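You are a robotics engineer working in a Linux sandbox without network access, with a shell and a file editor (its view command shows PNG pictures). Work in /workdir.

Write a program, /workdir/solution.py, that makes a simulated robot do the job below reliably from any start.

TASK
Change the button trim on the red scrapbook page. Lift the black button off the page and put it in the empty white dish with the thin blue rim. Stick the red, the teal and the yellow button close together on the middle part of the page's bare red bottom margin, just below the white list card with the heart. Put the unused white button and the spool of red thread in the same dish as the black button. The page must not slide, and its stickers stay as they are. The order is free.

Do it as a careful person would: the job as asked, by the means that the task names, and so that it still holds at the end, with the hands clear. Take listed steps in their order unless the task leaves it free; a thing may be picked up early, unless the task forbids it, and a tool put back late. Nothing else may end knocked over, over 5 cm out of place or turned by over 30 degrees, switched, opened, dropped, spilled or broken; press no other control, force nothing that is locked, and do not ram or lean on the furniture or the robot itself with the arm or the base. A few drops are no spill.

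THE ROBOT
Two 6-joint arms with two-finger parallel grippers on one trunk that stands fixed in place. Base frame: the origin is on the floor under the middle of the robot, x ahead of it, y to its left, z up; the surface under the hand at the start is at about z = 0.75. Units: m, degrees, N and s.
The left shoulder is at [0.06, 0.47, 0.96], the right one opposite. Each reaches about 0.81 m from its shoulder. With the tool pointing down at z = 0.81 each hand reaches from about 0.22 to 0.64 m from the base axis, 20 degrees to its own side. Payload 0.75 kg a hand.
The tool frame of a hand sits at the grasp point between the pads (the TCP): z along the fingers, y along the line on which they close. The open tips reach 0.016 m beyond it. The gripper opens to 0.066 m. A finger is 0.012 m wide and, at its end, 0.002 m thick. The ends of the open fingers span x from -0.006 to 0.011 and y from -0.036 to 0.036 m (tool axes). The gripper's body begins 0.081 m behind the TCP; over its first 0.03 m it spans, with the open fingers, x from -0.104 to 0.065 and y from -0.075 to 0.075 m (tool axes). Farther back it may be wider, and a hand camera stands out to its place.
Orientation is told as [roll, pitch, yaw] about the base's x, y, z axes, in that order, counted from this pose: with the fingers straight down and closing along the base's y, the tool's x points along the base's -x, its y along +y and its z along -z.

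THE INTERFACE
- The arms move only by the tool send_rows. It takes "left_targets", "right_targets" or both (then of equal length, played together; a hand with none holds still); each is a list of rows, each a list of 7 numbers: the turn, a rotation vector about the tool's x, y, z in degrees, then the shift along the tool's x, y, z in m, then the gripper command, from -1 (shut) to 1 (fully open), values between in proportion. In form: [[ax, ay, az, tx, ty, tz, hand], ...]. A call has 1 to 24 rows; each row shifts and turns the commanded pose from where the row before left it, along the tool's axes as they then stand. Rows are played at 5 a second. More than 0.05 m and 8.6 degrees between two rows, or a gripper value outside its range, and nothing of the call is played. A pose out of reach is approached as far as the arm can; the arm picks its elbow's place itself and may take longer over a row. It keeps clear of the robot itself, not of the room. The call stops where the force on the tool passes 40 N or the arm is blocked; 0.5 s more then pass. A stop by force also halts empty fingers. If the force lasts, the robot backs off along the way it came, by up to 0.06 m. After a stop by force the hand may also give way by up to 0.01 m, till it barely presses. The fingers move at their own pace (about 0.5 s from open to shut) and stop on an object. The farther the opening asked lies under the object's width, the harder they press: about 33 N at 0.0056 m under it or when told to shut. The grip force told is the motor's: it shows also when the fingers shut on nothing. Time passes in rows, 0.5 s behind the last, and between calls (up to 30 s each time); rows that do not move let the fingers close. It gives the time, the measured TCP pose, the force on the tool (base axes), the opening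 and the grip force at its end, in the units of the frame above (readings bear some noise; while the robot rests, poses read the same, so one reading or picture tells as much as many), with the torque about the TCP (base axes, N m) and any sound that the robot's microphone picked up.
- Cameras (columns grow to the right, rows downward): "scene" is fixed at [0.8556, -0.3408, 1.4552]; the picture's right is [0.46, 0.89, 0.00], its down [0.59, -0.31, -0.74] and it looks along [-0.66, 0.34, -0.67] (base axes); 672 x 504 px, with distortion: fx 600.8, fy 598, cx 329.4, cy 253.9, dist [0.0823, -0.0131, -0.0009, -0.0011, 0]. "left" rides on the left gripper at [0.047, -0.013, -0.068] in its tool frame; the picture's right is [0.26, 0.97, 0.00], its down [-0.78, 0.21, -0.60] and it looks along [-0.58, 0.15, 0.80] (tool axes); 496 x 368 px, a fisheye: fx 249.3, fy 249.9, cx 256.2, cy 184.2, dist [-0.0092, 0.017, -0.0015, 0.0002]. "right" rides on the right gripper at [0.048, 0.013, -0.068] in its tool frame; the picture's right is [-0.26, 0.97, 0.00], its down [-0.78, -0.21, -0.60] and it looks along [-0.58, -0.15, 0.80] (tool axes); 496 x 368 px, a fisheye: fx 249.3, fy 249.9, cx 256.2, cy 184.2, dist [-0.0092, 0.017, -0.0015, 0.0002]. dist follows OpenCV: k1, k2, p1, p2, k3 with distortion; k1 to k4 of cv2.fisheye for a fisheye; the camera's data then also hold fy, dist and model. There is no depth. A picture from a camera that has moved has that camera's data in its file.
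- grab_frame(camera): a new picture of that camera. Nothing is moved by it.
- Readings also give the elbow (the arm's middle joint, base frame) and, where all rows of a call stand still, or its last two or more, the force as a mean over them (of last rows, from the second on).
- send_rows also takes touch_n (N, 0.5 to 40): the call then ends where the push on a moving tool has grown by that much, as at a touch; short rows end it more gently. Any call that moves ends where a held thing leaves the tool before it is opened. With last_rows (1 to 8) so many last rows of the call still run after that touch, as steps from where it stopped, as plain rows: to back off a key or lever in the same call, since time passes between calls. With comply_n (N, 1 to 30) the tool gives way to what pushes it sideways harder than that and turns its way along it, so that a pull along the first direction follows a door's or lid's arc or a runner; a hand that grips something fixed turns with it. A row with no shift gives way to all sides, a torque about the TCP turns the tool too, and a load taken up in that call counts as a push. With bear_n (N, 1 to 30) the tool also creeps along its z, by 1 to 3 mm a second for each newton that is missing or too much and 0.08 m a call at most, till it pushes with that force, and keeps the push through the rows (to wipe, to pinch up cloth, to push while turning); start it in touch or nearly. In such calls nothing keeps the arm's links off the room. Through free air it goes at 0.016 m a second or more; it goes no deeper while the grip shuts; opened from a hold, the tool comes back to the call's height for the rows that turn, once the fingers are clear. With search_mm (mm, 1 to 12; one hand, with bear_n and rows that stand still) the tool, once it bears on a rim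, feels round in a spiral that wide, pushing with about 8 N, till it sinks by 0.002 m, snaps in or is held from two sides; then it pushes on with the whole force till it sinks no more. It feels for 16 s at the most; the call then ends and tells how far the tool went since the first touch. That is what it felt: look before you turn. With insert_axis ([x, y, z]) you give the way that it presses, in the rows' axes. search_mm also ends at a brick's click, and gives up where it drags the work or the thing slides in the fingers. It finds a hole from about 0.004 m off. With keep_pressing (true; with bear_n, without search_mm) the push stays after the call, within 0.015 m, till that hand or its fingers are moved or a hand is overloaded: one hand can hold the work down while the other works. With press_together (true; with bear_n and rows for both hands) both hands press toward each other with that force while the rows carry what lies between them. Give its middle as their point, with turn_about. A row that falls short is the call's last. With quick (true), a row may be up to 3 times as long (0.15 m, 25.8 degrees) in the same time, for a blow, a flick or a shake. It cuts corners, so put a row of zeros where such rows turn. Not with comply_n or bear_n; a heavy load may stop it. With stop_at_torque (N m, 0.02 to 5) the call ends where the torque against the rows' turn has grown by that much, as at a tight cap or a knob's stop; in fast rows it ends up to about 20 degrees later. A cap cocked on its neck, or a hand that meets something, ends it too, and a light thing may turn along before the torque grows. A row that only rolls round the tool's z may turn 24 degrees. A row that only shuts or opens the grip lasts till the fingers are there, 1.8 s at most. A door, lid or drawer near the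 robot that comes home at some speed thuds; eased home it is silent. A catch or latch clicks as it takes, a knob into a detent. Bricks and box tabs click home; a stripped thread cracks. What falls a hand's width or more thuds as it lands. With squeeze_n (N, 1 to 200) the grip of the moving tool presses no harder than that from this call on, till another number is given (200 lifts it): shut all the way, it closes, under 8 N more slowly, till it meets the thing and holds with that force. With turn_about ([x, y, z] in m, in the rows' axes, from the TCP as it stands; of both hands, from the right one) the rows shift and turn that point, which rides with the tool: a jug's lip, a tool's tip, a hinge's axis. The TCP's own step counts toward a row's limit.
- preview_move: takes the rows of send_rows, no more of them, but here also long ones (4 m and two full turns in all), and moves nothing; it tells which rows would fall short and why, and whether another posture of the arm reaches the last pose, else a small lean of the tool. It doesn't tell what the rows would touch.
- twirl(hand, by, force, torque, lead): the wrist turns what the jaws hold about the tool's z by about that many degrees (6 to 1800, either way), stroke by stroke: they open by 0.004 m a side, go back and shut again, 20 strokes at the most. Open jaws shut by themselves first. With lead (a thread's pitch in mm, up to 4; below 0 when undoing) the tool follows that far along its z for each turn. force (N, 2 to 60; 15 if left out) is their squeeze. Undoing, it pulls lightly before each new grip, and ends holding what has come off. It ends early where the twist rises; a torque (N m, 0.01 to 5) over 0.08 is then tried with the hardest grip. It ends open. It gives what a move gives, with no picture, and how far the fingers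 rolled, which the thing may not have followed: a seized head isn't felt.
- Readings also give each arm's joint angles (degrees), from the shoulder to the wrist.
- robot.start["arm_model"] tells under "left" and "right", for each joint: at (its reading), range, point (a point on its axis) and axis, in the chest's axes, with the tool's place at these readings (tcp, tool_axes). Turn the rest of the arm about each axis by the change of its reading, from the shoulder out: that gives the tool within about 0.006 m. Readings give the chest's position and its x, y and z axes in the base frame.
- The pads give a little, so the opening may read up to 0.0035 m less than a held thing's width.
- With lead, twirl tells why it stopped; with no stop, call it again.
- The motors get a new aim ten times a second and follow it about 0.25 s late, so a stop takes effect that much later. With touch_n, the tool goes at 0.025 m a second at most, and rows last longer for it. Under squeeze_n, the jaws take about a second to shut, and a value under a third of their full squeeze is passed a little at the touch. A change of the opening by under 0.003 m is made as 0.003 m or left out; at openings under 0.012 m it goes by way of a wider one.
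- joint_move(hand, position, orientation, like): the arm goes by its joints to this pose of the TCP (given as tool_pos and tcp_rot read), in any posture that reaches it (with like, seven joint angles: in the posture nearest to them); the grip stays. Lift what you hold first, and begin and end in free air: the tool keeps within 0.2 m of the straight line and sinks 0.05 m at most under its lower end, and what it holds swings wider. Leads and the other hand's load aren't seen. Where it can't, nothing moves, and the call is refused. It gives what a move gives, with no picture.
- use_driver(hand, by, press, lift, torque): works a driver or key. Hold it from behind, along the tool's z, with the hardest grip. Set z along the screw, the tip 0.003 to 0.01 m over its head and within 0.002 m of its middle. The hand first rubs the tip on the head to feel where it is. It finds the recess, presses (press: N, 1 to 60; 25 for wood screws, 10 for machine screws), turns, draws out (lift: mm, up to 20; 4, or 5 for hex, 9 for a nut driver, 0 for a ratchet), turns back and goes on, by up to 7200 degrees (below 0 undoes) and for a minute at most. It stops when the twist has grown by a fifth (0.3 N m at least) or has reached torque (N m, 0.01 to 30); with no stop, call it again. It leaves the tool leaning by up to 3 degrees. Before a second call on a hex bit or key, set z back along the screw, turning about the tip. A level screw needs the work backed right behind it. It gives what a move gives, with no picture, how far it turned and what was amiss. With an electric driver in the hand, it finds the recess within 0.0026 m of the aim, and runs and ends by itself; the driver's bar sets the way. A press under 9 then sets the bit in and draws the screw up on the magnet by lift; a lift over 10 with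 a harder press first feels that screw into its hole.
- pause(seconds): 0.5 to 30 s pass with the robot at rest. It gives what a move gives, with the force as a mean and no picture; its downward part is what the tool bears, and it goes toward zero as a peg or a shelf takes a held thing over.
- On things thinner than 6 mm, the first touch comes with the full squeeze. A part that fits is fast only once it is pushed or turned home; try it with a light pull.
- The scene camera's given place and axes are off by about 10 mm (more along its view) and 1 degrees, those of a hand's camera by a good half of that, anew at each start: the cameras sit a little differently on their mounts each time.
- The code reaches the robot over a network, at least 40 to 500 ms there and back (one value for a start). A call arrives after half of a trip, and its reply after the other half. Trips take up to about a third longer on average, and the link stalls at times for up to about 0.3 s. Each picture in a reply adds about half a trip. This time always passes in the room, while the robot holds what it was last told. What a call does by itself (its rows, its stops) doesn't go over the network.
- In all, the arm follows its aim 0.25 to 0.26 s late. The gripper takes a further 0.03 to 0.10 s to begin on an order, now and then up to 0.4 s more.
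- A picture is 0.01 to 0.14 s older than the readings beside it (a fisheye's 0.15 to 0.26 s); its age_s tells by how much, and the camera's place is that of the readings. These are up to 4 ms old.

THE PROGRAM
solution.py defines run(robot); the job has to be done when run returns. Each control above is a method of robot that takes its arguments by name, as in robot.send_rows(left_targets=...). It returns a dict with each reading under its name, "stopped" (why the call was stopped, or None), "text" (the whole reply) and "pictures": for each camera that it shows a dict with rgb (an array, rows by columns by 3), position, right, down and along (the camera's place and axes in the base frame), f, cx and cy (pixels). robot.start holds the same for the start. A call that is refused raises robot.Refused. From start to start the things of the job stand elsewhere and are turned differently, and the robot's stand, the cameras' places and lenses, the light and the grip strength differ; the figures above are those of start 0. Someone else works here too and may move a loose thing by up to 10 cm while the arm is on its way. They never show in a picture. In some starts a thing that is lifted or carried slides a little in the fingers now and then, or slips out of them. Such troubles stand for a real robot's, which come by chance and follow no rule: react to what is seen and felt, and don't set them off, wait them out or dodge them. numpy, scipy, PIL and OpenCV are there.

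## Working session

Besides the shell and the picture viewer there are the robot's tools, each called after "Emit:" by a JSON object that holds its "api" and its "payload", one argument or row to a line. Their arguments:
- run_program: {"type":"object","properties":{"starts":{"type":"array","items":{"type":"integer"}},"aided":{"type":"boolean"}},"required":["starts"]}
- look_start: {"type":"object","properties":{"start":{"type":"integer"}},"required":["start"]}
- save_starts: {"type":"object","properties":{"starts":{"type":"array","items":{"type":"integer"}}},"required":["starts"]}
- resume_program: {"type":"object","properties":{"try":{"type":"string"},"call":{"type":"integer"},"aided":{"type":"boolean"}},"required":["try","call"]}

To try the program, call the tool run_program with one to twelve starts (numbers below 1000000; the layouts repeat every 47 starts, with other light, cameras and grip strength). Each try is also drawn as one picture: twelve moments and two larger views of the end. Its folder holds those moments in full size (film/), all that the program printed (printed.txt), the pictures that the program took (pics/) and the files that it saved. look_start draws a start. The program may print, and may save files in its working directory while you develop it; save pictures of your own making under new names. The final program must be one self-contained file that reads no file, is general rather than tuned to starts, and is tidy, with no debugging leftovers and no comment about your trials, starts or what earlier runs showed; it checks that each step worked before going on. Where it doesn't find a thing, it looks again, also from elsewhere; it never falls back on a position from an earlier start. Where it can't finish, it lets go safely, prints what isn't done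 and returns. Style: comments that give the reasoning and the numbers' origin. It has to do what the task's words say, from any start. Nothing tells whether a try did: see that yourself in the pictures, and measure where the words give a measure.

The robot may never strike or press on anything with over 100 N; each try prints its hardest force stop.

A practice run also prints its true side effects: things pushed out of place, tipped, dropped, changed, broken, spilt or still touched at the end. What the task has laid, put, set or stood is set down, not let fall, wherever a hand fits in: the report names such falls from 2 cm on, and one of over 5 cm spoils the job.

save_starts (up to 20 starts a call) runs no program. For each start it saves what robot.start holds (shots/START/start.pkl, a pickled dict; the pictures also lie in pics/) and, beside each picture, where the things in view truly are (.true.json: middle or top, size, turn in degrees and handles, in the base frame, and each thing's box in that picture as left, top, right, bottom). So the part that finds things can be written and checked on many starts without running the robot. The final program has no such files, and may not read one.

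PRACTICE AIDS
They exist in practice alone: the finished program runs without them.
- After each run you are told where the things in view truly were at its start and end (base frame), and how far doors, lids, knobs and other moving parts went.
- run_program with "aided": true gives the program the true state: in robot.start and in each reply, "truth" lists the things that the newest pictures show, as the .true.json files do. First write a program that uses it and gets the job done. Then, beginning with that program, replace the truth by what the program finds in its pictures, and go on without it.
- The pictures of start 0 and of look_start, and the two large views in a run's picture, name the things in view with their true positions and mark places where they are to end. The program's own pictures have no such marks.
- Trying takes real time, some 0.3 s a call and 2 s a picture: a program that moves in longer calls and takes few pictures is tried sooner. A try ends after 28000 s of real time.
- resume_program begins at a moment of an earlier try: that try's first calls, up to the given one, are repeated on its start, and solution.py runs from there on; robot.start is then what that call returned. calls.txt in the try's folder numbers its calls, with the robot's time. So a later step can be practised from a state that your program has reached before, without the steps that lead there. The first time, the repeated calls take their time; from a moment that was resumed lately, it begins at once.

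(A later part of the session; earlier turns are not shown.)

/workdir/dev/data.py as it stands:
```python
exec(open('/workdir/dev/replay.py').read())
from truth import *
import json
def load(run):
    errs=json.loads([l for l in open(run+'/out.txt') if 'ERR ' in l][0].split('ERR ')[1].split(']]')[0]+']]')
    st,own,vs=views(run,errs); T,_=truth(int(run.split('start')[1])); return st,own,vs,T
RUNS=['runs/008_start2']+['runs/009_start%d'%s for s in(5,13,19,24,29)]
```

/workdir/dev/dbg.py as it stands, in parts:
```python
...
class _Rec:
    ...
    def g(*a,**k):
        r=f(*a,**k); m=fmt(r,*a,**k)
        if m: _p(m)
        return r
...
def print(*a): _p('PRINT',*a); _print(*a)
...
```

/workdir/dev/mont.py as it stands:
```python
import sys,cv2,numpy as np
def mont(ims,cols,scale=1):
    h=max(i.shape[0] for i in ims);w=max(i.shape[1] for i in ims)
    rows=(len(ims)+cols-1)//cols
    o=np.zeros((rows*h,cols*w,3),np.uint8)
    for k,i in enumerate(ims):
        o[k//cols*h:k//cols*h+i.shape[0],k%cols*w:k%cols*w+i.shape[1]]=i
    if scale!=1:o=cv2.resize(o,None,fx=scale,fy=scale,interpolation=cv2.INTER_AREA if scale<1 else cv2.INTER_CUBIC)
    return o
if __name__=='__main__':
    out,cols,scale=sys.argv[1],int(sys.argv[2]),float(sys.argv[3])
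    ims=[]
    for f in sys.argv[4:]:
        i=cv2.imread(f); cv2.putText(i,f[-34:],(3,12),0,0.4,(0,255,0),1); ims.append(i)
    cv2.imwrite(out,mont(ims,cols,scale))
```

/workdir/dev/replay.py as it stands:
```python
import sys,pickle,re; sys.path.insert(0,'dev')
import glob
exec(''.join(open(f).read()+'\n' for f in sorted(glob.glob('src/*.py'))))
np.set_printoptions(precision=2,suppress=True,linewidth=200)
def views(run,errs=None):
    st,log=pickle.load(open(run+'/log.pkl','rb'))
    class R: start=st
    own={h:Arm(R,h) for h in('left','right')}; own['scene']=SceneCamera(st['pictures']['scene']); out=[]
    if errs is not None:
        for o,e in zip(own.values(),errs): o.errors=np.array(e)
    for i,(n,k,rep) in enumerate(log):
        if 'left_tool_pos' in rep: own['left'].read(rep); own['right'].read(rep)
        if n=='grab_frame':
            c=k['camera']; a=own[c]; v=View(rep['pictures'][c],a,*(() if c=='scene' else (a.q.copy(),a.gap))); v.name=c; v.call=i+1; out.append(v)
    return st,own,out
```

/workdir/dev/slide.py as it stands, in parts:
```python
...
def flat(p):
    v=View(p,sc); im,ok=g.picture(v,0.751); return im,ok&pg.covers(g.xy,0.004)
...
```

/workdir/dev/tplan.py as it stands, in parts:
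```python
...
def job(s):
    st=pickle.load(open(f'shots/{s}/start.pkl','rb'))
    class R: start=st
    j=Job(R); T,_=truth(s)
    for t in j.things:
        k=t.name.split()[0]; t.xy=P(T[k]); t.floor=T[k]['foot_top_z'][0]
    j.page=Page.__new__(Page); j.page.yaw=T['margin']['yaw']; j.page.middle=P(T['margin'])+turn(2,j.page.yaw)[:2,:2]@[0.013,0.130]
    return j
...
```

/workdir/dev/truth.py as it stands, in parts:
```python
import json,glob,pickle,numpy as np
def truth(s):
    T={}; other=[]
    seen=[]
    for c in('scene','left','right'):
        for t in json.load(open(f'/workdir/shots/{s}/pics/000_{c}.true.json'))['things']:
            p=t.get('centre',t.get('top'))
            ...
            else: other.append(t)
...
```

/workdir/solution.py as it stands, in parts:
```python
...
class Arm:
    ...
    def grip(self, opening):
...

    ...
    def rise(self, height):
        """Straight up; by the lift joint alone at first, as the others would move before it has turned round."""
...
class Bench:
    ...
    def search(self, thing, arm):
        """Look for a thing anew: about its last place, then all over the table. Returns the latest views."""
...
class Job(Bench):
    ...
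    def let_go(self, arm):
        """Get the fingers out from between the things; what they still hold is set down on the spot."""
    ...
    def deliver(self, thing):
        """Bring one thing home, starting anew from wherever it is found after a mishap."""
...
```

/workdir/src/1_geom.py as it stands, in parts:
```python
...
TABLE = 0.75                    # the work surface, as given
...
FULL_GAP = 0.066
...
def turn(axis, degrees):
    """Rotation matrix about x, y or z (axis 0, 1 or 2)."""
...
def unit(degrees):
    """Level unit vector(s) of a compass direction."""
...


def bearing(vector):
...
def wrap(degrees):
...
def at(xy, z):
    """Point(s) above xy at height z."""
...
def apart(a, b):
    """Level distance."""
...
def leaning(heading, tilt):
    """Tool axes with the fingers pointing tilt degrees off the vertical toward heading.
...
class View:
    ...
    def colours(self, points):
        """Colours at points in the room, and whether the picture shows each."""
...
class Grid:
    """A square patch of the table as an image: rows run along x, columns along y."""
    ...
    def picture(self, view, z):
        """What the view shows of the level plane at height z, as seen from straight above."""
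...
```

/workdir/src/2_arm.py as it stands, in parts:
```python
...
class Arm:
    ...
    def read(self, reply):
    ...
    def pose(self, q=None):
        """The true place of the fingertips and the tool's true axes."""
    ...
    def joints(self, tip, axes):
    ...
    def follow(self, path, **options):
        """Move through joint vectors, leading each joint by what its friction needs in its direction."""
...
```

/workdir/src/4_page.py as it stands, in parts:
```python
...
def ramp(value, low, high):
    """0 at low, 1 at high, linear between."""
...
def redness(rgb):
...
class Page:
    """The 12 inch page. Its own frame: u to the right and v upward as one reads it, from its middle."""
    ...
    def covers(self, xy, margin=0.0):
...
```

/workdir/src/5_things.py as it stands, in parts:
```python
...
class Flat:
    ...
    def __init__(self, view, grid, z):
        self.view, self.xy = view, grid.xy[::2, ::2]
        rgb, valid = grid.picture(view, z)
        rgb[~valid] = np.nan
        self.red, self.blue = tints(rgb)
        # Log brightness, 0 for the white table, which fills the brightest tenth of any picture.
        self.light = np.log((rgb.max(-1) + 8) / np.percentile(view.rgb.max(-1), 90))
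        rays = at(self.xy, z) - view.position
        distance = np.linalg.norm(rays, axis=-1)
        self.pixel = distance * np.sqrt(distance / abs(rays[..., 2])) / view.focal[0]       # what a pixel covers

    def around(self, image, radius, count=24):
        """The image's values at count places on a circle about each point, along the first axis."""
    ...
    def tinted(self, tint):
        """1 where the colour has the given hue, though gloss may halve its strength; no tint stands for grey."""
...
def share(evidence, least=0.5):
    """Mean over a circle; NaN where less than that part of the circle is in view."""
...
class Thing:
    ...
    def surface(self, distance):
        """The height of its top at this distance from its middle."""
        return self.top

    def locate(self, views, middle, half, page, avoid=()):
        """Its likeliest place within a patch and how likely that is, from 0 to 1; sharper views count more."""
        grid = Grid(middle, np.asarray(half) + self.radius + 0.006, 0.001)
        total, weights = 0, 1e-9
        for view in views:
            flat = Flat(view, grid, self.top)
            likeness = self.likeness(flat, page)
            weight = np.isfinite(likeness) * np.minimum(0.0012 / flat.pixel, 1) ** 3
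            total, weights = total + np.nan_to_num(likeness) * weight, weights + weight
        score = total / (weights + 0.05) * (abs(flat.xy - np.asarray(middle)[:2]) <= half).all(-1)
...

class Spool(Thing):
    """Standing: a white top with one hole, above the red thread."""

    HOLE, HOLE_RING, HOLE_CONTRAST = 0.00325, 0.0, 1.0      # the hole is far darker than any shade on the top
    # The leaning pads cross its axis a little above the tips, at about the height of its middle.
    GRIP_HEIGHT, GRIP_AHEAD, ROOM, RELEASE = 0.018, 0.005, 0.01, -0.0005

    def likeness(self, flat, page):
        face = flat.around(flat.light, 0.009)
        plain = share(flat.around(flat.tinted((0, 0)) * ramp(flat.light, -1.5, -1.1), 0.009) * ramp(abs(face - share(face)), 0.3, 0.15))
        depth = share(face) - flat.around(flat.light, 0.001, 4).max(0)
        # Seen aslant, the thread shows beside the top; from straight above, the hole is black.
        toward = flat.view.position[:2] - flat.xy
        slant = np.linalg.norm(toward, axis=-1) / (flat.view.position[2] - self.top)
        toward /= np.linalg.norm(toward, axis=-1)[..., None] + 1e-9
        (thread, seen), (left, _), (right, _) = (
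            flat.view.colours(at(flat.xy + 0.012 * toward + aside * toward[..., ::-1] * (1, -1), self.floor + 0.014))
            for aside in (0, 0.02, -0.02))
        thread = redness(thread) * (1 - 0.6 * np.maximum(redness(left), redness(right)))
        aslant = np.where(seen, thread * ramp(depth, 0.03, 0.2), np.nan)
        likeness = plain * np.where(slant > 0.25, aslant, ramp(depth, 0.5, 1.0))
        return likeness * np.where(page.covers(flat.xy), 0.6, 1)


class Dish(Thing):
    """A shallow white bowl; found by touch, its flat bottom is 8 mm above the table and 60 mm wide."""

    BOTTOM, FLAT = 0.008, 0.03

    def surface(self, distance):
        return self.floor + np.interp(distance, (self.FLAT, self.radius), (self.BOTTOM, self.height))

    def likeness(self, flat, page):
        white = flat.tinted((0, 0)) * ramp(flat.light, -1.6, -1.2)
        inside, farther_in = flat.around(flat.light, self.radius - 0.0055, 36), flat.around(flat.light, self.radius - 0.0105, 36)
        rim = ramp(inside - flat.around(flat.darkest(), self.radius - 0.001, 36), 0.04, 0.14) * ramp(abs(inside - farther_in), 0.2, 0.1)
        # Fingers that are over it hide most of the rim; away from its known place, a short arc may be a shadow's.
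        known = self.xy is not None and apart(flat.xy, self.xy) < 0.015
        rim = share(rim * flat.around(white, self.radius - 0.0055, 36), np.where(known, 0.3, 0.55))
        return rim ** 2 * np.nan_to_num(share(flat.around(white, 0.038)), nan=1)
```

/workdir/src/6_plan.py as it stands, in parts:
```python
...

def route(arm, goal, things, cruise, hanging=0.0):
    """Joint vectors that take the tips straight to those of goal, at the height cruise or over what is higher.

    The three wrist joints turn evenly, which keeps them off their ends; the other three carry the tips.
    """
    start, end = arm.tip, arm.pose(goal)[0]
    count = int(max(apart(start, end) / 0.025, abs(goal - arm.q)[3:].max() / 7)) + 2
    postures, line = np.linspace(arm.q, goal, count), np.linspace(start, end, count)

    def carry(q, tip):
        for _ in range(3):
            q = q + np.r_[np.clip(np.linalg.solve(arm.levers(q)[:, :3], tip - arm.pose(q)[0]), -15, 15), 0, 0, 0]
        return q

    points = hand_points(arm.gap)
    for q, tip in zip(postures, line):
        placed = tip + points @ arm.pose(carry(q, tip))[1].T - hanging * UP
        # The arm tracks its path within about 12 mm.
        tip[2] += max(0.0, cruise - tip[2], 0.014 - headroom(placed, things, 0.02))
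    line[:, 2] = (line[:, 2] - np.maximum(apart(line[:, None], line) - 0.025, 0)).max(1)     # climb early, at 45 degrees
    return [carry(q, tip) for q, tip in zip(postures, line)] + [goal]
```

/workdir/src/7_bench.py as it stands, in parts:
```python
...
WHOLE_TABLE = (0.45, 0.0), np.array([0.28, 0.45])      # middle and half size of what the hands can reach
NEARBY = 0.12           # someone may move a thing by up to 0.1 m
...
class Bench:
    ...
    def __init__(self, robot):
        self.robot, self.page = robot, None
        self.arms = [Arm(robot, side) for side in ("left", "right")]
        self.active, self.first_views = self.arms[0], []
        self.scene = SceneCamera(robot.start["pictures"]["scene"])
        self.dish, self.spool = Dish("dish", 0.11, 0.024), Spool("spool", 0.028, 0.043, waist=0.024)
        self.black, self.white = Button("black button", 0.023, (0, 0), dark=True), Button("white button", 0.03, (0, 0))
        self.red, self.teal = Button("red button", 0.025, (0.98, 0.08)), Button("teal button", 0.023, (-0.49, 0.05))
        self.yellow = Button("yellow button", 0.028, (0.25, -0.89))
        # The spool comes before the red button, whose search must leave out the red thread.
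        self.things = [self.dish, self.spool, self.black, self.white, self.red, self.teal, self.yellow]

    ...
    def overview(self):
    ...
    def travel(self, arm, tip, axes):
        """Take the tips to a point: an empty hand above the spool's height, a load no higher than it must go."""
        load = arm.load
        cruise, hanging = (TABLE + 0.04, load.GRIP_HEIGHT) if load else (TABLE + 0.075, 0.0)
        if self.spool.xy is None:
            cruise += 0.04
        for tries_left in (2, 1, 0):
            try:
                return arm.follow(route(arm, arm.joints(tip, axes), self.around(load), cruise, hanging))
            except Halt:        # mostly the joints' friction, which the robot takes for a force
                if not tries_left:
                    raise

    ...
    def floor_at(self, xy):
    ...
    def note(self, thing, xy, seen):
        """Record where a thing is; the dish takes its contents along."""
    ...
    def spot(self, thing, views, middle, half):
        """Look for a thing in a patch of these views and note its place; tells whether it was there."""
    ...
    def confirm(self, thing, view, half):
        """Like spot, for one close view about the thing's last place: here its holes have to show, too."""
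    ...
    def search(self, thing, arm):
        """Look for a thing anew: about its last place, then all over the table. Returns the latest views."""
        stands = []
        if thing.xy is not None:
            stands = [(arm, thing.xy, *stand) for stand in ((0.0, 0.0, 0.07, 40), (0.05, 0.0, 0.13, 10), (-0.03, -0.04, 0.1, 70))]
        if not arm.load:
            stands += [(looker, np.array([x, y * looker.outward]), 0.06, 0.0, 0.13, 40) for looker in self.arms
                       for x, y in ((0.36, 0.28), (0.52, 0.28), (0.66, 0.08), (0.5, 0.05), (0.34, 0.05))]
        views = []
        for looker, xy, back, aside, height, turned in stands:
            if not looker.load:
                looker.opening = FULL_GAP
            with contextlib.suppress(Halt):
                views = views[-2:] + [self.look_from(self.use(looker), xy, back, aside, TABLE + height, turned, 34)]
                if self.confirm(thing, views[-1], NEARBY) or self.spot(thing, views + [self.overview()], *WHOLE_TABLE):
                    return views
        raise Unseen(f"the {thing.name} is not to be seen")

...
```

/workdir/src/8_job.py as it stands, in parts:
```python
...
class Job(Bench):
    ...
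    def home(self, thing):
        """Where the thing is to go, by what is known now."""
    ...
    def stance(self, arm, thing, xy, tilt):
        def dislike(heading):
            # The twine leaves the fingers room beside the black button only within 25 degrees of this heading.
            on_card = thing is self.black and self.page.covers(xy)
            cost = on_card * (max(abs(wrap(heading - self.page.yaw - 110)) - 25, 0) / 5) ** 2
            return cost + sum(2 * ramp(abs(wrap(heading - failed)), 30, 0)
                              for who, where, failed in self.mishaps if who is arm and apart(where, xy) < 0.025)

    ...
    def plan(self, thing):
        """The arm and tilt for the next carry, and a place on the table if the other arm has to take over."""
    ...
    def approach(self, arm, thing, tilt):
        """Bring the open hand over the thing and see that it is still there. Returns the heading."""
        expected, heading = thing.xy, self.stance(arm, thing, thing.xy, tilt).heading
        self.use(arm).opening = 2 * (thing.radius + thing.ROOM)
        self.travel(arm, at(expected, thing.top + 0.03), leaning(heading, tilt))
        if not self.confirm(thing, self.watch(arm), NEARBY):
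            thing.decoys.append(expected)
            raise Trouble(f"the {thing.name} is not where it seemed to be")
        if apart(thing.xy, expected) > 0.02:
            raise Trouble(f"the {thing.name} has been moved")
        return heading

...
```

View /workdir/pics/show.png

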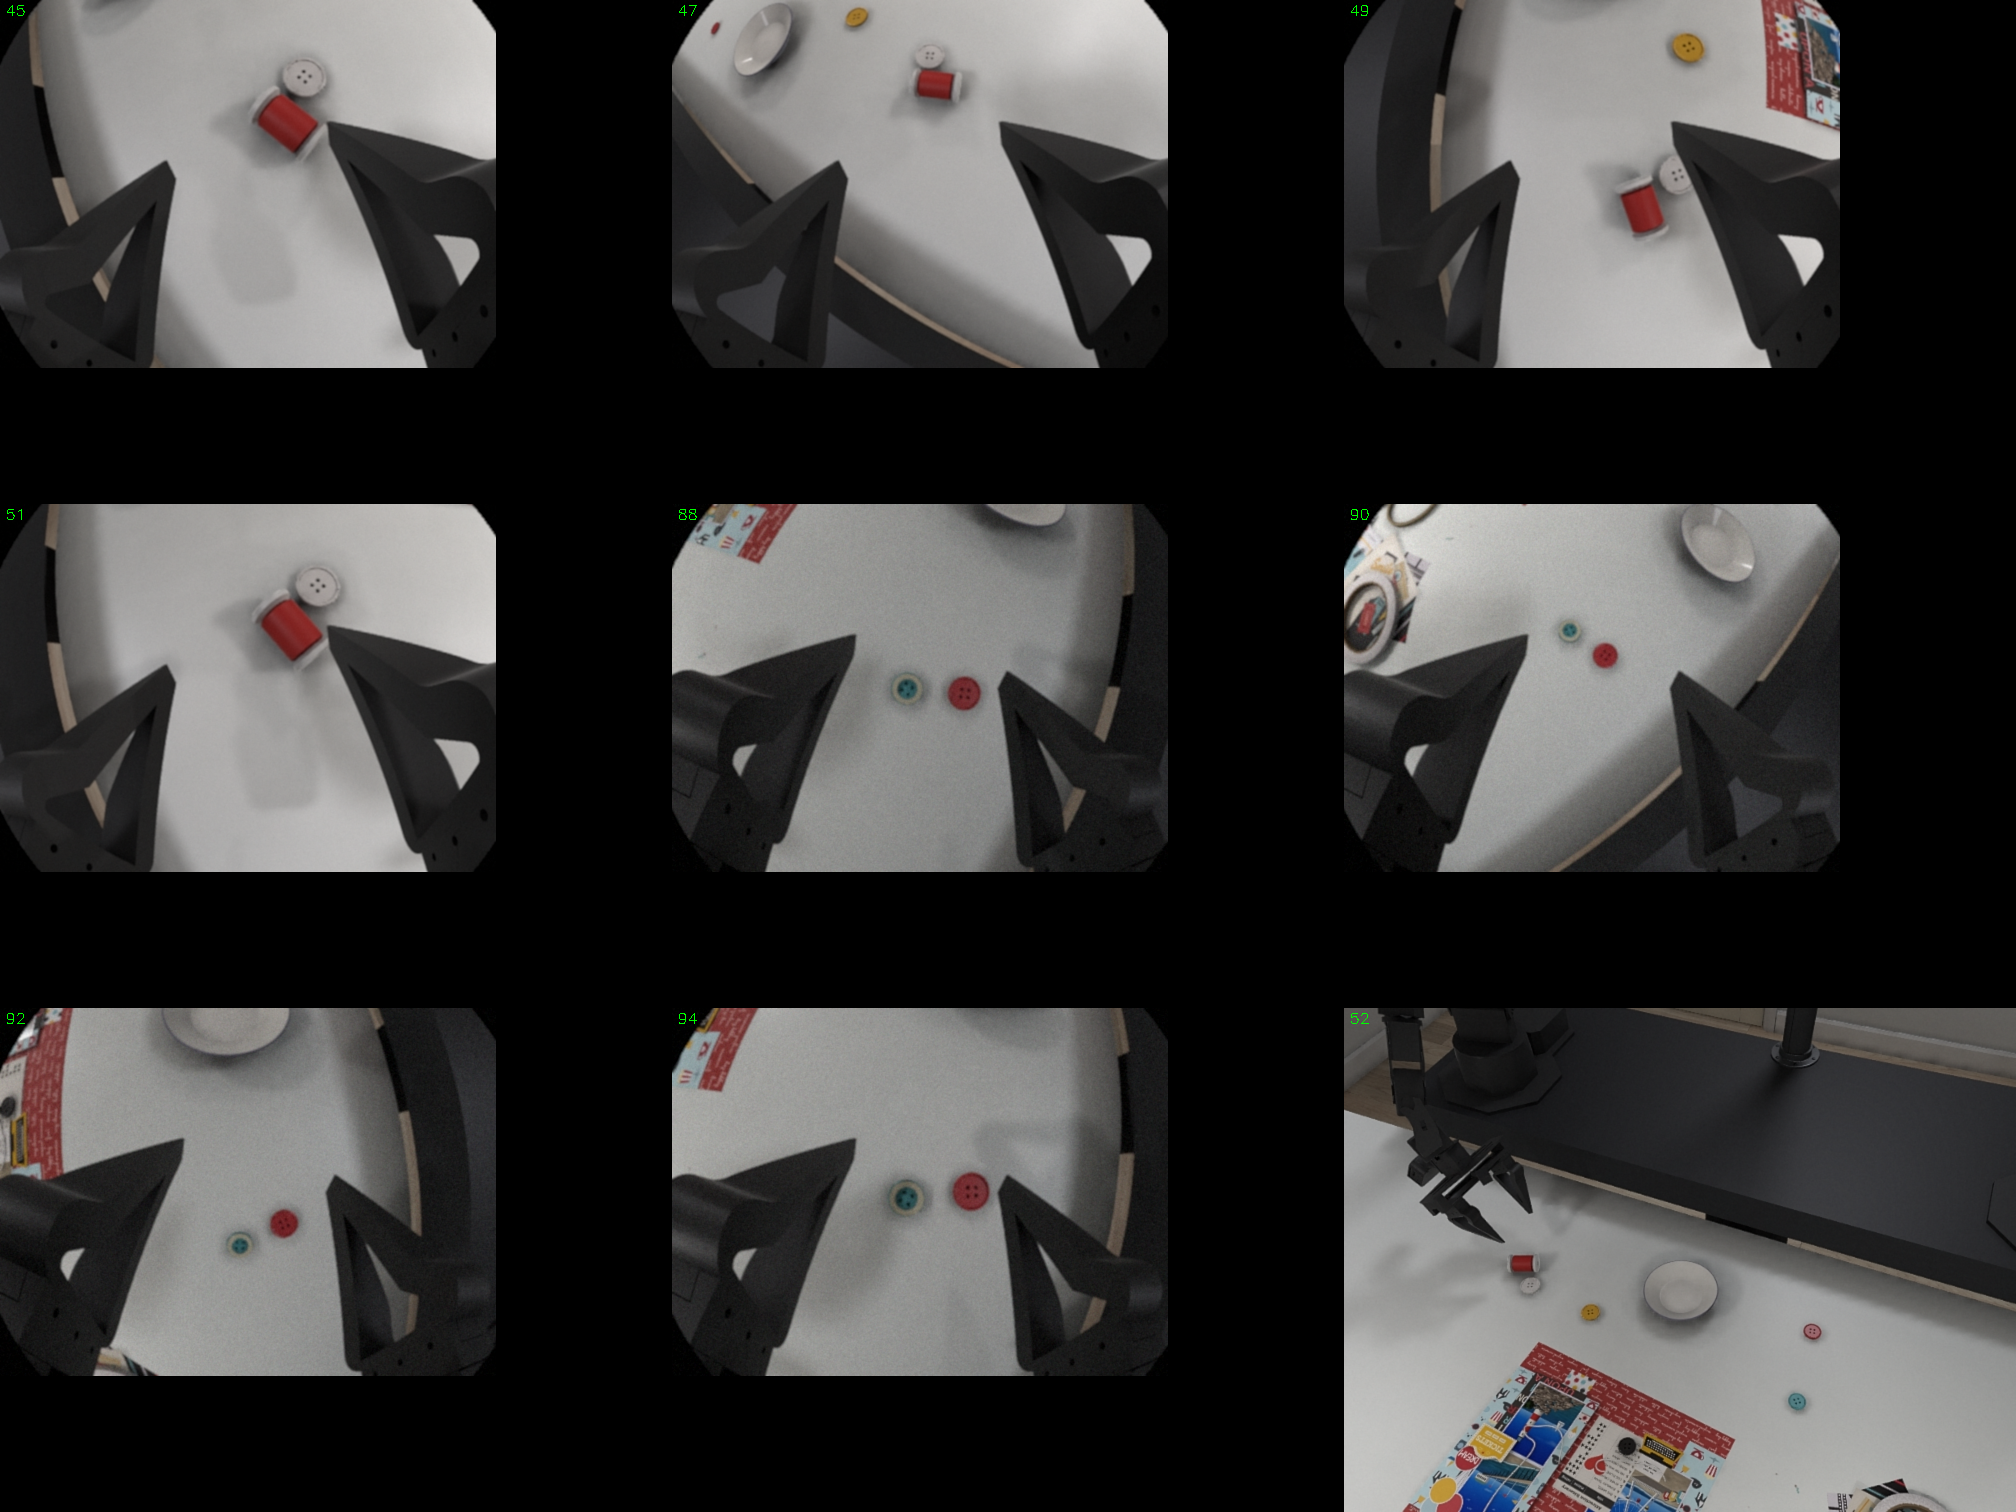

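```bash
cd /workdir && rm -rf src_bak2 && cp -r src src_bak2 && python3 - <<'EOF'
import re
def sub(f,a,b):
    s=open(f).read(); assert s.count(a)==1,(f,a,s.count(a)); open(f,'w').write(s.replace(a,b))
f='src/5_things.py'
sub(f,'''        self.pixel = distance * np.sqrt(distance / abs(rays[..., 2])) / view.focal[0]       # what a pixel covers
''','''        self.pixel = distance * np.sqrt(distance / abs(rays[..., 2])) / view.focal[0]       # what a pixel covers
        self.slant = apart(rays, (0, 0)) / abs(rays[..., 2])
''')
sub(f,'''        return self.top

    def locate(''','''        return self.top

    def postures(self):
        """Steps through the ways in which it may rest; it stays in the one at which the caller stops."""
        yield

    def askew(self, heading):
        """By how many degrees jaws of this heading miss the way in which it has to be taken."""
        return 0.0

    def locate(''')
s=open(f).read()
a=s.index('class Spool(Thing):'); b=s.index('class Dish(Thing):')
s=s[:a]+'''class Spool(Thing):
    """43 mm long: red thread, 24 mm thick and 34 mm long, between white flanges of 28 mm with a hole.

    It stands, but after a slip it may lie along the compass direction axis; its top is then taken to be at
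    the height of that axis, where its outline is widest.
    """

    HOLE, HOLE_RING, HOLE_CONTRAST = 0.00325, 0.0, 1.0      # the hole is far darker than any shade on the top

    def __init__(self):
        super().__init__("spool", 0.028, 0.043, waist=0.024)
        self.axis = 0.0
        self.rest(lying=False)

    def rest(self, lying):
        self.lying = lying
        self.radius, self.height = (0.026, 0.014) if lying else (0.014, 0.043)
        # The leaning pads cross its middle a little above the tips. Lying, it may come down on a button.
        self.GRIP_HEIGHT, self.GRIP_AHEAD, self.ROOM, self.RELEASE = (
            (0.008, 0.003, 0.0, 0.007) if lying else (0.018, 0.005, 0.01, -0.0005))

    def surface(self, distance):
        return self.top + self.lying * self.height

    def postures(self):
        for _ in range(2):
            yield
            self.rest(not self.lying)

    def askew(self, heading):
        return self.lying * abs(wrap(2 * (heading - self.axis))) / 2

    def likeness(self, flat, page):
        return self.lying_likeness(flat, page) if self.lying else self.standing_likeness(flat, page)

    def standing_likeness(self, flat, page):
        face = flat.around(flat.light, 0.009)
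        plain = share(flat.around(flat.tinted((0, 0)) * ramp(flat.light, -1.5, -1.1), 0.009) * ramp(abs(face - share(face)), 0.3, 0.15))
        depth = share(face) - flat.around(flat.light, 0.001, 4).max(0)
        # Seen aslant, the thread shows beside the top; from straight above, the hole is black.
        toward = flat.view.position[:2] - flat.xy
        toward /= np.linalg.norm(toward, axis=-1)[..., None] + 1e-9
        (thread, seen), (left, _), (right, _) = (
            flat.view.colours(at(flat.xy + 0.012 * toward + aside * toward[..., ::-1] * (1, -1), self.floor + 0.014))
            for aside in (0, 0.02, -0.02))
        thread = redness(thread) * (1 - 0.6 * np.maximum(redness(left), redness(right)))
        aslant = np.where(seen, thread * ramp(depth, 0.03, 0.2), np.nan)
        likeness = plain * np.where(flat.slant > 0.25, aslant, ramp(depth, 0.5, 1.0))
        return likeness * np.where(page.covers(flat.xy), 0.6, 1)

    @staticmethod
    def lying_likeness(flat, page):
        """A red patch that is longer than the red button is wide. Seen well aslant, a standing spool is one, too."""
        red = ramp(flat.red, 0.35, 0.6) * ramp(flat.blue, -0.45, -0.25)
        ends = np.nan_to_num(flat.around(red, 0.015)).reshape(2, 12, *flat.slant.shape).min(0)
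        patch = share(flat.around(red, 0.009)) ** 2 * ramp(ends.mean(0), 0.1, 0.4) * share(1 - flat.around(red, 0.025)) ** 4
        return np.where(flat.slant < 0.7, patch * ~page.covers(flat.xy), np.nan)

    def centre(self, view, xy, z, least=0.15):
        """Lying, the oblong of its thread gives the middle and the axis; the red button would fill 60 % of it."""
        if not self.lying:
            return super().centre(view, xy, z, least)
        grid, patch = Grid(xy, 0.034, 0.0005), Grid((0, 0), 0.027, 0.0005)
        rgb, valid = grid.picture(view, z)
        angles, scores = range(0, 180, 5), []
        for angle in angles:
            beyond = (abs(patch.xy @ turn(2, angle)[:2, :2]) - (0.017, 0.012)).max(-1)
            thread, edge = beyond < 0, (beyond > 0) & (beyond < 0.004)
            scores.append(cv2.filter2D(np.float32(valid * redness(rgb)), -1, thread / thread.sum() - edge / edge.sum()))
        score = (np.array(scores) - 0.6) / 0.4 * (apart(grid.xy, xy) < 0.007)
        best = np.unravel_index(score.argmax(), score.shape)
        self.last = score.max()  #DEV
        if score[best] <= least:
            return None
        self.axis = angles[best[0]]
        return grid.xy[best[1:]]


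'''+s[b:]
open(f,'w').write(s)

f='src/7_bench.py'
sub(f,'''Spool("spool", 0.028, 0.043, waist=0.024)''','Spool()')
sub(f,'''                if self.confirm(thing, views[-1], NEARBY) or self.spot(thing, views + [self.overview()], *WHOLE_TABLE):
                    return views
''','''                if any(self.confirm(thing, views[-1], NEARBY) for _ in thing.postures()):
                    return views
                wide = views + [self.overview()]
                if any(self.spot(thing, wide, *WHOLE_TABLE) for _ in thing.postures()):
                    return views
''')
sub(f,'''            if not looker.load:
                looker.opening = FULL_GAP
''','''            if looker.load:
                height = looker.load.GRIP_HEIGHT + 0.04
            else:
                looker.opening = FULL_GAP
''')
sub(f,'''                return arm.follow(route(arm, arm.joints(tip, axes), self.around(load), cruise, hanging))
''','''                return arm.follow(lowest_route(arm, arm.joints(tip, axes), self.around(load), cruise, hanging))
''')
f='src/6_plan.py'
sub(f,'''def route(arm, goal, things, cruise, hanging=0.0):
    """Joint vectors that take the tips straight to those of goal, at the height cruise or over what is higher.

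    The three''','''def route(arm, goal, things, cruise, hanging, bow):
    """Joint vectors that take the tips to those of goal, at the height cruise or over what is higher.

    The way bows out to the left by bow. The three''')
sub(f,'''    count = int(max(apart(start, end) / 0.025, abs(goal - arm.q)[3:].max() / 7)) + 2
    postures, line = np.linspace(arm.q, goal, count), np.linspace(start, end, count)
''','''    count = int(max((apart(start, end) + 2 * abs(bow)) / 0.025, abs(goal - arm.q)[3:].max() / 7)) + 2
    postures, line = np.linspace(arm.q, goal, count), np.linspace(start, end, count)
    line[:, :2] += bow * np.sin(np.linspace(0, np.pi, count))[:, None] * unit(bearing(end - start) + 90)
''')
open(f,'a').write('''

def lowest_route(arm, goal, things, cruise, hanging):
    """Straight; but a load goes round what is tall where it can, as it might not survive a fall from there."""
    def cost(path):
        return sum(max(arm.pose(q)[0][2] - hanging - TABLE - 0.045, 0) for q in path)

    best = route(arm, goal, things, cruise, hanging, 0.0)
    for bow in (0.03, -0.03, 0.06, -0.06, 0.1, -0.1, 0.14, -0.14):
        if arm.load and cost(best) > 0.005:
            path = route(arm, goal, things, cruise, hanging, bow)
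            if cost(path) < cost(best) - 0.005 and all(40 < q[2] < 145 for q in path):
                best = path
    return best
''')
f='src/8_job.py'
sub(f,'''            return cost + sum(2 * ramp(''','''            cost += (xy is thing.xy) * (max(thing.askew(heading) - 8, 0) / 4) ** 2
            return cost + sum(2 * ramp(''')
sub(f,'''        if apart(thing.xy, expected) > 0.02:
''','''        if apart(thing.xy, expected) > 0.02 or thing.askew(heading) > 25:
''')
EOF
cat dev/heights.py; cat dev/tplan.py
cat > dev/t5.py <<'EOF'
exec(open('dev/data.py').read())
st,own,vs,T=load('runs/018_start4')
page=Page(vs[:13]); sp=Spool(); sp.rest(True)
for v in vs:
    xy,l=sp.locate([v],*WHOLE_TABLE,page)
    if l>0.1:
        c=sp.centre(v,xy,sp.top,least=-5); print(v.call,v.name,xy*1e3,round(l,2),c*1e3,round(sp.last,2),sp.axis)
EOF
python3 dev/t5.py
```

```text
exec(open('dev/replay.py').read())
import json
for run in sys.argv[1:]:
    errs=json.loads([l for l in open(run+'/out.txt') if 'ERR ' in l][0].split('ERR ')[1].split(']]')[0]+']]')
    st,log=pickle.load(open(run+'/log.pkl','rb'))
    class R: start=st
    A={h:Arm(R,h) for h in('left','right')}; row=''; top=None
    for (h,a),e in zip(A.items(),errs): a.errors=np.array(e)
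    for i,(n,k,rep) in enumerate(log):
        if n!='send_rows': continue
        h='left' if 'left_targets' in k else 'right'; a=A[h]; p,M=a.chain.forward(a.q); held=k[h+'_targets'][0][6]==-1 and 0.015<a.gap<0.031
        if held:
            for r in k[h+'_targets']:
                p=p+M@np.array(r[3:6]); M=M@twist(r[:3]); z=a.pose(a.chain.inverse(p,M))[0][2]-0.75; top=max(top or 0,z)
        a.read(rep)
        if top and not held: row+=' %d'%(top*1e3); top=None
    print(run,row)
exec(open('dev/replay.py').read())
from truth import *
import time
def job(s):
    st=pickle.load(open(f'shots/{s}/start.pkl','rb'))
    class R: start=st
    j=Job(R); T,_=truth(s)
    for t in j.things:
        k=t.name.split()[0]; t.xy=P(T[k]); t.floor=T[k]['foot_top_z'][0]
    j.page=Page.__new__(Page); j.page.yaw=T['margin']['yaw']; j.page.middle=P(T['margin'])+turn(2,j.page.yaw)[:2,:2]@[0.013,0.130]
    return j
if __name__=='__main__':
  for s in range(int(sys.argv[1]),int(sys.argv[2])):
    j=job(s); j.clutter=lambda s,h:np.zeros(len(s)); row='%2d'%s; t0=time.time()
    for t in j.order:
        row+=' |'+t.name[:3]
        for i in range(3):
            try: a,tilt,spot=j.plan(t)
            except Trouble as e: row+=' XXX'; break
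            end=j.home(t) if spot is None else spot
            s0,s1=j.stance(a,t,t.xy,tilt),j.stance(a,t,end,tilt); row+=' %s%d %.1f+%.1f'%(a.side[0],tilt,s0.cost,s1.cost)
            if t in j.row and spot is None: row+='@%d'%wrap(s1.heading-j.page.yaw)
            j.note(t,end,True)
            if spot is None: break
    print(row,'%.0fs'%(time.time()-t0))
6 left [540. 372.] 0.4 [539.5 373.5] 0.51 130
45 right [ 380. -242.] 0.95 [ 383.  -241.5] 0.63 115
47 right [ 382. -242.] 0.95 [ 383.5 -242. ] 0.45 110
49 right [ 382. -246.] 0.95 [ 384.  -244.5] 0.69 115
51 right [ 380. -242.] 0.95 [ 383.  -241.5] 0.63 115
55 left [516. 138.] 0.17 [519.  135.5] 0.38 85
```

```bash
cd /workdir && cat > dev/t6.py <<'EOF'
exec(open('dev/data.py').read())
from mont import mont
st,own,vs,T=load('runs/018_start4'); ims=[]
for c,xy in((45,(383,-242)),(47,(383,-242)),(49,(383,-244)),(6,(540,373)),(55,(519,135)),(94,(327,191))):
    v=[v for v in vs if v.call==c][0]; g=Grid(np.array(xy)/1e3,0.034,0.00025); rgb,ok=g.picture(v,0.764); r=redness(rgb)*ok
    lab,n=ndimage.label(r>0.5); m=lab==lab[136,136]; pts=np.argwhere(m).astype(np.float32); print(c,np.array(cv2.minAreaRect(pts)[1])*0.25,m.sum()/16)
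    ims.append(np.uint8(rgb[...,::-1]))
cv2.imwrite('pics/show.png',mont(ims,6))
EOF
python3 dev/t6.py
```

```text
45 [26.56 32.92] 817.6875
47 [27.44 32.73] 837.1875
49 [25.44 32.83] 799.9375
6 [22.81 36.4 ] 709.375
55 [44.31 24.82] 962.375
94 [22.36 22.36] 402.0625
```

View /workdir/pics/show.png

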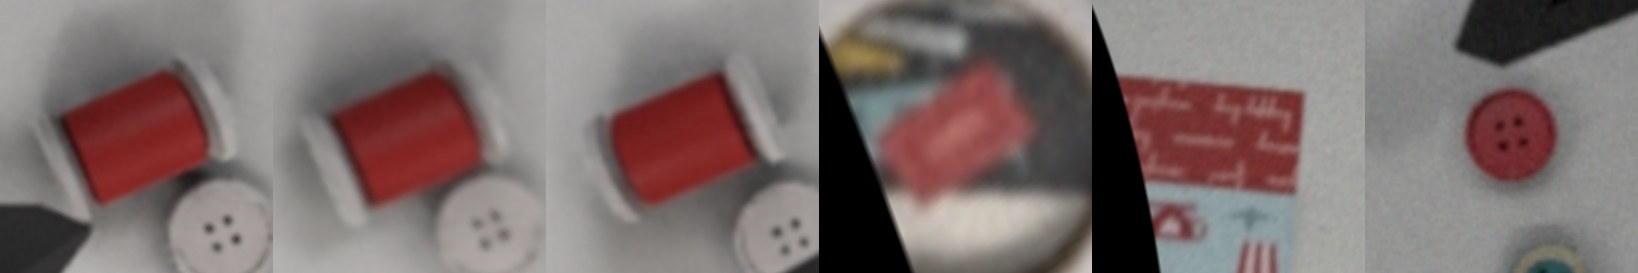

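```bash
cd /workdir && python3 - <<'EOF'
def sub(f,a,b):
    s=open(f).read(); assert s.count(a)==1,(f,a,s.count(a)); open(f,'w').write(s.replace(a,b))
f='src/5_things.py'
sub(f,'(0.017, 0.012)','(0.016, 0.013)')
sub(f,'red thread, 24 mm thick and 34 mm long','red thread, 25 mm thick and 32 mm long')
sub(f,'''ramp(ends.mean(0), 0.1, 0.4) * share(1 - flat.around(red, 0.025)) ** 4
        return np.where(flat.slant < 0.7, patch * ~page.covers(flat.xy), np.nan)''','''ramp(ends.mean(0), 0.1, 0.4)
        on_white = share(flat.around(flat.tinted((0, 0)) * ramp(flat.light, -1.5, -1.1), 0.025)) ** 2
        return np.where(flat.slant < 0.7, patch * on_white * ~page.covers(flat.xy), np.nan)''')
EOF
python3 dev/t5.py
cat > dev/t7.py <<'EOF'
exec(open('dev/data.py').read())
for run in sys.argv[1:]:
    st,own,vs,T=load(run); page=Page(vs[:13]); sp=Spool(); sp.rest(True); best=[]
    for v in vs[1::2]:
        xy,l=sp.locate([v],v.position[:2],np.array([0.15,0.15]),page); best.append((round(l,2),v.call,tuple((xy*1e3).round())))
    print(run,sorted(best)[-3:])
EOF
python3 dev/t7.py runs/014_start0 runs/014_start8 runs/014_start19 2>&1 | sed 's/np.float64//g'
cat > dev/t8.py <<'EOF'
import sys; a,b=int(sys.argv[1]),int(sys.argv[2]); __name__='x'
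exec(open('dev/tplan.py').read())
for s in range(a,b):
    j=job(s); j.clutter=lambda s,h:np.zeros(len(s)); row='%2d'%s; t0=time.time()
    for t in j.order:
        row+=' |'+t.name[:3]
        for i in range(3):
            try: arm,tilt,spot=j.plan(t)
            except Trouble as e: row+=' XXX'; break
            end=j.home(t) if spot is None else spot
            s0,s1=j.stance(arm,t,t.xy,tilt),j.stance(arm,t,end,tilt)
            arm.q=arm.joints(at(t.xy,t.floor+t.GRIP_HEIGHT+0.03),leaning(s0.heading,tilt)); arm.gap=t.waist; arm.load=t
            goal=arm.joints(at(end,j.floor_at(end)+t.GRIP_HEIGHT+0.032),leaning(s1.heading,tilt))
            hs=[max(arm.pose(q)[0][2] for q in p)-0.75-t.GRIP_HEIGHT for p in(route(arm,goal,j.around(t),0.79,t.GRIP_HEIGHT,0),lowest_route(arm,goal,j.around(t),0.79,t.GRIP_HEIGHT))]
            row+=' %d'%(hs[0]*1e3)+('>%d'%(hs[1]*1e3) if hs[0]>0.047 else ''); arm.load=None
            j.note(t,end,True)
            if spot is None: break
    print(row,'%.0fs'%(time.time()-t0))
EOF
ls shots | tr '\n' ' '; (python3 dev/t8.py 0 15 > /tmp/a.txt & python3 dev/t8.py 15 30 > /tmp/b.txt; wait; cat /tmp/a.txt /tmp/b.txt)
```

```text
6 left [540. 372.] 0.35 [539.5 373.5] 0.31 135
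45 right [ 380. -242.] 0.95 [ 383.  -241.5] 0.8 110
47 right [ 382. -242.] 0.95 [ 383.5 -241.5] 0.75 110
49 right [ 382. -246.] 0.95 [ 384.  -244.5] 0.79 115
51 right [ 380. -242.] 0.95 [ 383.  -241.5] 0.81 110
55 left [516. 138.] 0.19 [519.5 136.5] 0.29 85
runs/014_start0 [((0.02), 14, ((513.0), (110.0))), ((0.02), 22, ((515.0), (-154.0))), ((0.02), 26, ((509.0), (55.0)))]
runs/014_start8 [((0.03), 10, ((498.0), (-54.0))), ((0.03), 130, ((479.0), (-32.0))), ((0.04), 106, ((487.0), (45.0)))]
runs/014_start19 [((0.11), 93, ((650.0), (-60.0))), ((0.17), 62, ((653.0), (-57.0))), ((0.18), 70, ((651.0), (-59.0)))]
0 1 10 11 12 13 14 15 16 17 18 19 2 20 21 22 23 24 25 26 27 28 29 3 4 5 6 7 8 9  0 |yel 37 |red 37 |tea 37 |bla 41 |whi 39 |spo 40 2s
 1 |yel 37 |red 37 |tea 37 |bla 41 |whi 56>39 |spo 40 1s
 2 |yel 37 |red 37 |tea 37 |bla 41 |whi 37 40 |spo 40 3s
 3 |yel 37 |red 38 |tea 37 |bla 42 |whi 37 40 |spo 32 40 5s
 4 |yel 37 |red 37 |tea 37 |bla 42 |whi 40 |spo 40 2s
 5 |yel 37 |red 37 |tea 37 |bla 41 |whi 40 |spo 40 3s
 6 |yel 37 |red 37 |tea 37 |bla 41 |whi 39 |spo 40 1s
 7 |yel 37 |red 37 |tea 37 |bla 42 |whi 56>40 |spo 40 2s
 8 |yel 37 37 |red 37 |tea 37 |bla 41 |whi 40 |spo 40 2s
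 9 |yel 37 37 |red 37 |tea 37 |bla 41 |whi 40 |spo 40 2s
10 |yel 37 |red 37 |tea 37 |bla 41 |whi 40 |spo 40 1s
11 |yel 37 |red 37 |tea 37 |bla 41 |whi 39 |spo 40 1s
12 |yel 37 |red 38 |tea 37 |bla 42 |whi 57>40 |spo 40 3s
13 |yel 37 |red 51>51 |tea 37 |bla 41 |whi 40 |spo 88>88 2s
14 |yel 37 |red 38 |tea 37 |bla 41 |whi 40 |spo 40 2s
15 |yel 37 |red 37 |tea 37 |bla 41 |whi 40 |spo 40 2s
16 |yel 37 |red 37 |tea 37 |bla 42 |whi 40 |spo 40 2s
17 |yel 37 |red 37 |tea 37 |bla 42 |whi 40 |spo 40 2s
18 |yel 37 |red 38 |tea 37 |bla 42 |whi 40 |spo 40 1s
19 |yel 37 |red 37 38 |tea 38 37 |bla 47>47 |whi 40 |spo 40 5s
20 |yel 37 |red 37 |tea 37 |bla 41 |whi 40 |spo 40 1s
21 |yel 37 |red 37 |tea 37 |bla 41 |whi 39 |spo 40 1s
22 |yel 37 |red 37 |tea 38 |bla 42 |whi 40 |spo 40 3s
23 |yel 37 |red 37 |tea 37 |bla 42 |whi 39 |spo 40 2s
24 |yel 37 |red 37 |tea 37 |bla 41 |whi 56>40 |spo 40 2s
25 |yel 37 |red 37 |tea 37 |bla 42 |whi 40 |spo 40 2s
26 |yel 37 |red 37 |tea 37 |bla 42 |whi 40 |spo 40 2s
27 |yel 37 |red 37 |tea 37 |bla 41 |whi 40 |spo 40 1s
28 |yel 37 |red 37 |tea 37 |bla 41 |whi 40 |spo 40 2s
29 |yel 37 |red 37 |tea 37 |bla 41 |whi 40 |spo 93>93 1s
```

```bash
cd /workdir && cat dev/spy.py dev/slide.py | head -40; cat > dev/exp6.py <<'EOF'
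def retry(j,t,f):
    for i in range(4):
        try:
            a,tilt,_=j.plan(t); return a,tilt,f(a,t,tilt)
        except Trouble as e: print(e); j.let_go(j.active); j.search(t,j.active)
def topple(j):
    a,tilt,_=retry(j,j.spool,j.take); xy=j.spool.xy; h=bearing(a.pose()[1][:,2])
    q=a.joints(at(xy,0.81),leaning(h,tilt+20)@turn(2,-60*np.sign(a.q[5]))); a.follow([a.joints(at(xy,0.83),leaning(h,tilt)),q]); a.load=None; a.grip(0.066); a.rise(0.06)
    j.note(j.spool,np.array(xy),False); return a
_survey=Job.survey
def _s(j):
    _survey(j); j.order=j.order[3:]
    for t in j.order[:2]: j.deliver(t)
    topple(j)
Job.survey=_s
EOF
cat src/*.py dev/exp6.py dev/dbg.py > solution.py
```

```text
# scene picture after every move made low over the page
_SPY=[]
_play=Arm.play
def _spy_play(s,*a,**k):
    try: return _play(s,*a,**k)
    finally:
        j=_J[0]
        if j.page is not None and j.page.covers(s.tip,0.03) and s.tip[2]<0.80 and _sys._getframe(1).f_code.co_name!='xx':
            fr=_sys._getframe(1); names=[]
            while fr and len(names)<4:
                if fr.f_code.co_name not in('g','_spy_play'): names.append(fr.f_code.co_name)
                fr=fr.f_back
            pic=_R[0]._r.grab_frame(camera='scene')['pictures']['scene']
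            _SPY.append((len(_R[0].log),'<'.join(names[:3]),s.tip,s.command-s.q,pic,j.scene.errors.copy(),j.page.middle,j.page.yaw))
            _pk.dump(_SPY,open('spy.pkl','wb'))
Arm.play=_spy_play
_J=[None]; _init=Job.__init__
def _i(s,r): _init(s,r); _J[0]=s
Job.__init__=_i
exec(open('dev/replay.py').read())
S=pickle.load(open(sys.argv[1]+'/spy.pkl','rb'))
pg=Page.__new__(Page); pg.middle,pg.yaw=S[0][6],S[0][7]; M=pg.world((-0.013,-0.13))
sc=SceneCamera(S[0][4]); sc.errors=S[0][5]; g=Grid(pg.middle,0.2,0.0008)
def flat(p):
    v=View(p,sc); im,ok=g.picture(v,0.751); return im,ok&pg.covers(g.xy,0.004)
def hp(im):
    l=np.log(im.mean(2)+8); h=l-cv2.GaussianBlur(l,(0,0),6); return np.clip(128+h*200,0,255).astype(np.uint8)
def shift(a,b):
    dark=lambda x:x[0].max(2)<70
    m=cv2.erode((a[1]&~ndimage.binary_opening(dark(a),iterations=3)&~ndimage.binary_opening(dark(b),iterations=3)).astype(np.uint8),np.ones((17,17)))
    A,B=hp(a[0]),hp(b[0]); p=cv2.goodFeaturesToTrack(A,400,0.02,6,mask=m)
    if p is None or len(p)<6: return None
    q,st,_=cv2.calcOpticalFlowPyrLK(A,B,p,None,winSize=(21,21),maxLevel=2); p,q=p[st[:,0]>0,0],q[st[:,0]>0,0]
    P,Q=[(g.corner+g.step*x[:,::-1]-M)*1e3 for x in(p,q)]
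    r=least_squares(lambda c:((P@turn(2,c[2])[:2,:2].T+c[:2])-Q).ravel(),np.r_[np.median(Q-P,0),0],loss='cauchy',f_scale=0.15).x
    return r,len(P)
F=[flat(s[4]) for s in S]; tot=np.zeros(3)
for i in range(1,len(S)):
    r=shift(F[i-1],F[i])
    if r is None: print(S[i][0],S[i][1],'none'); continue
```

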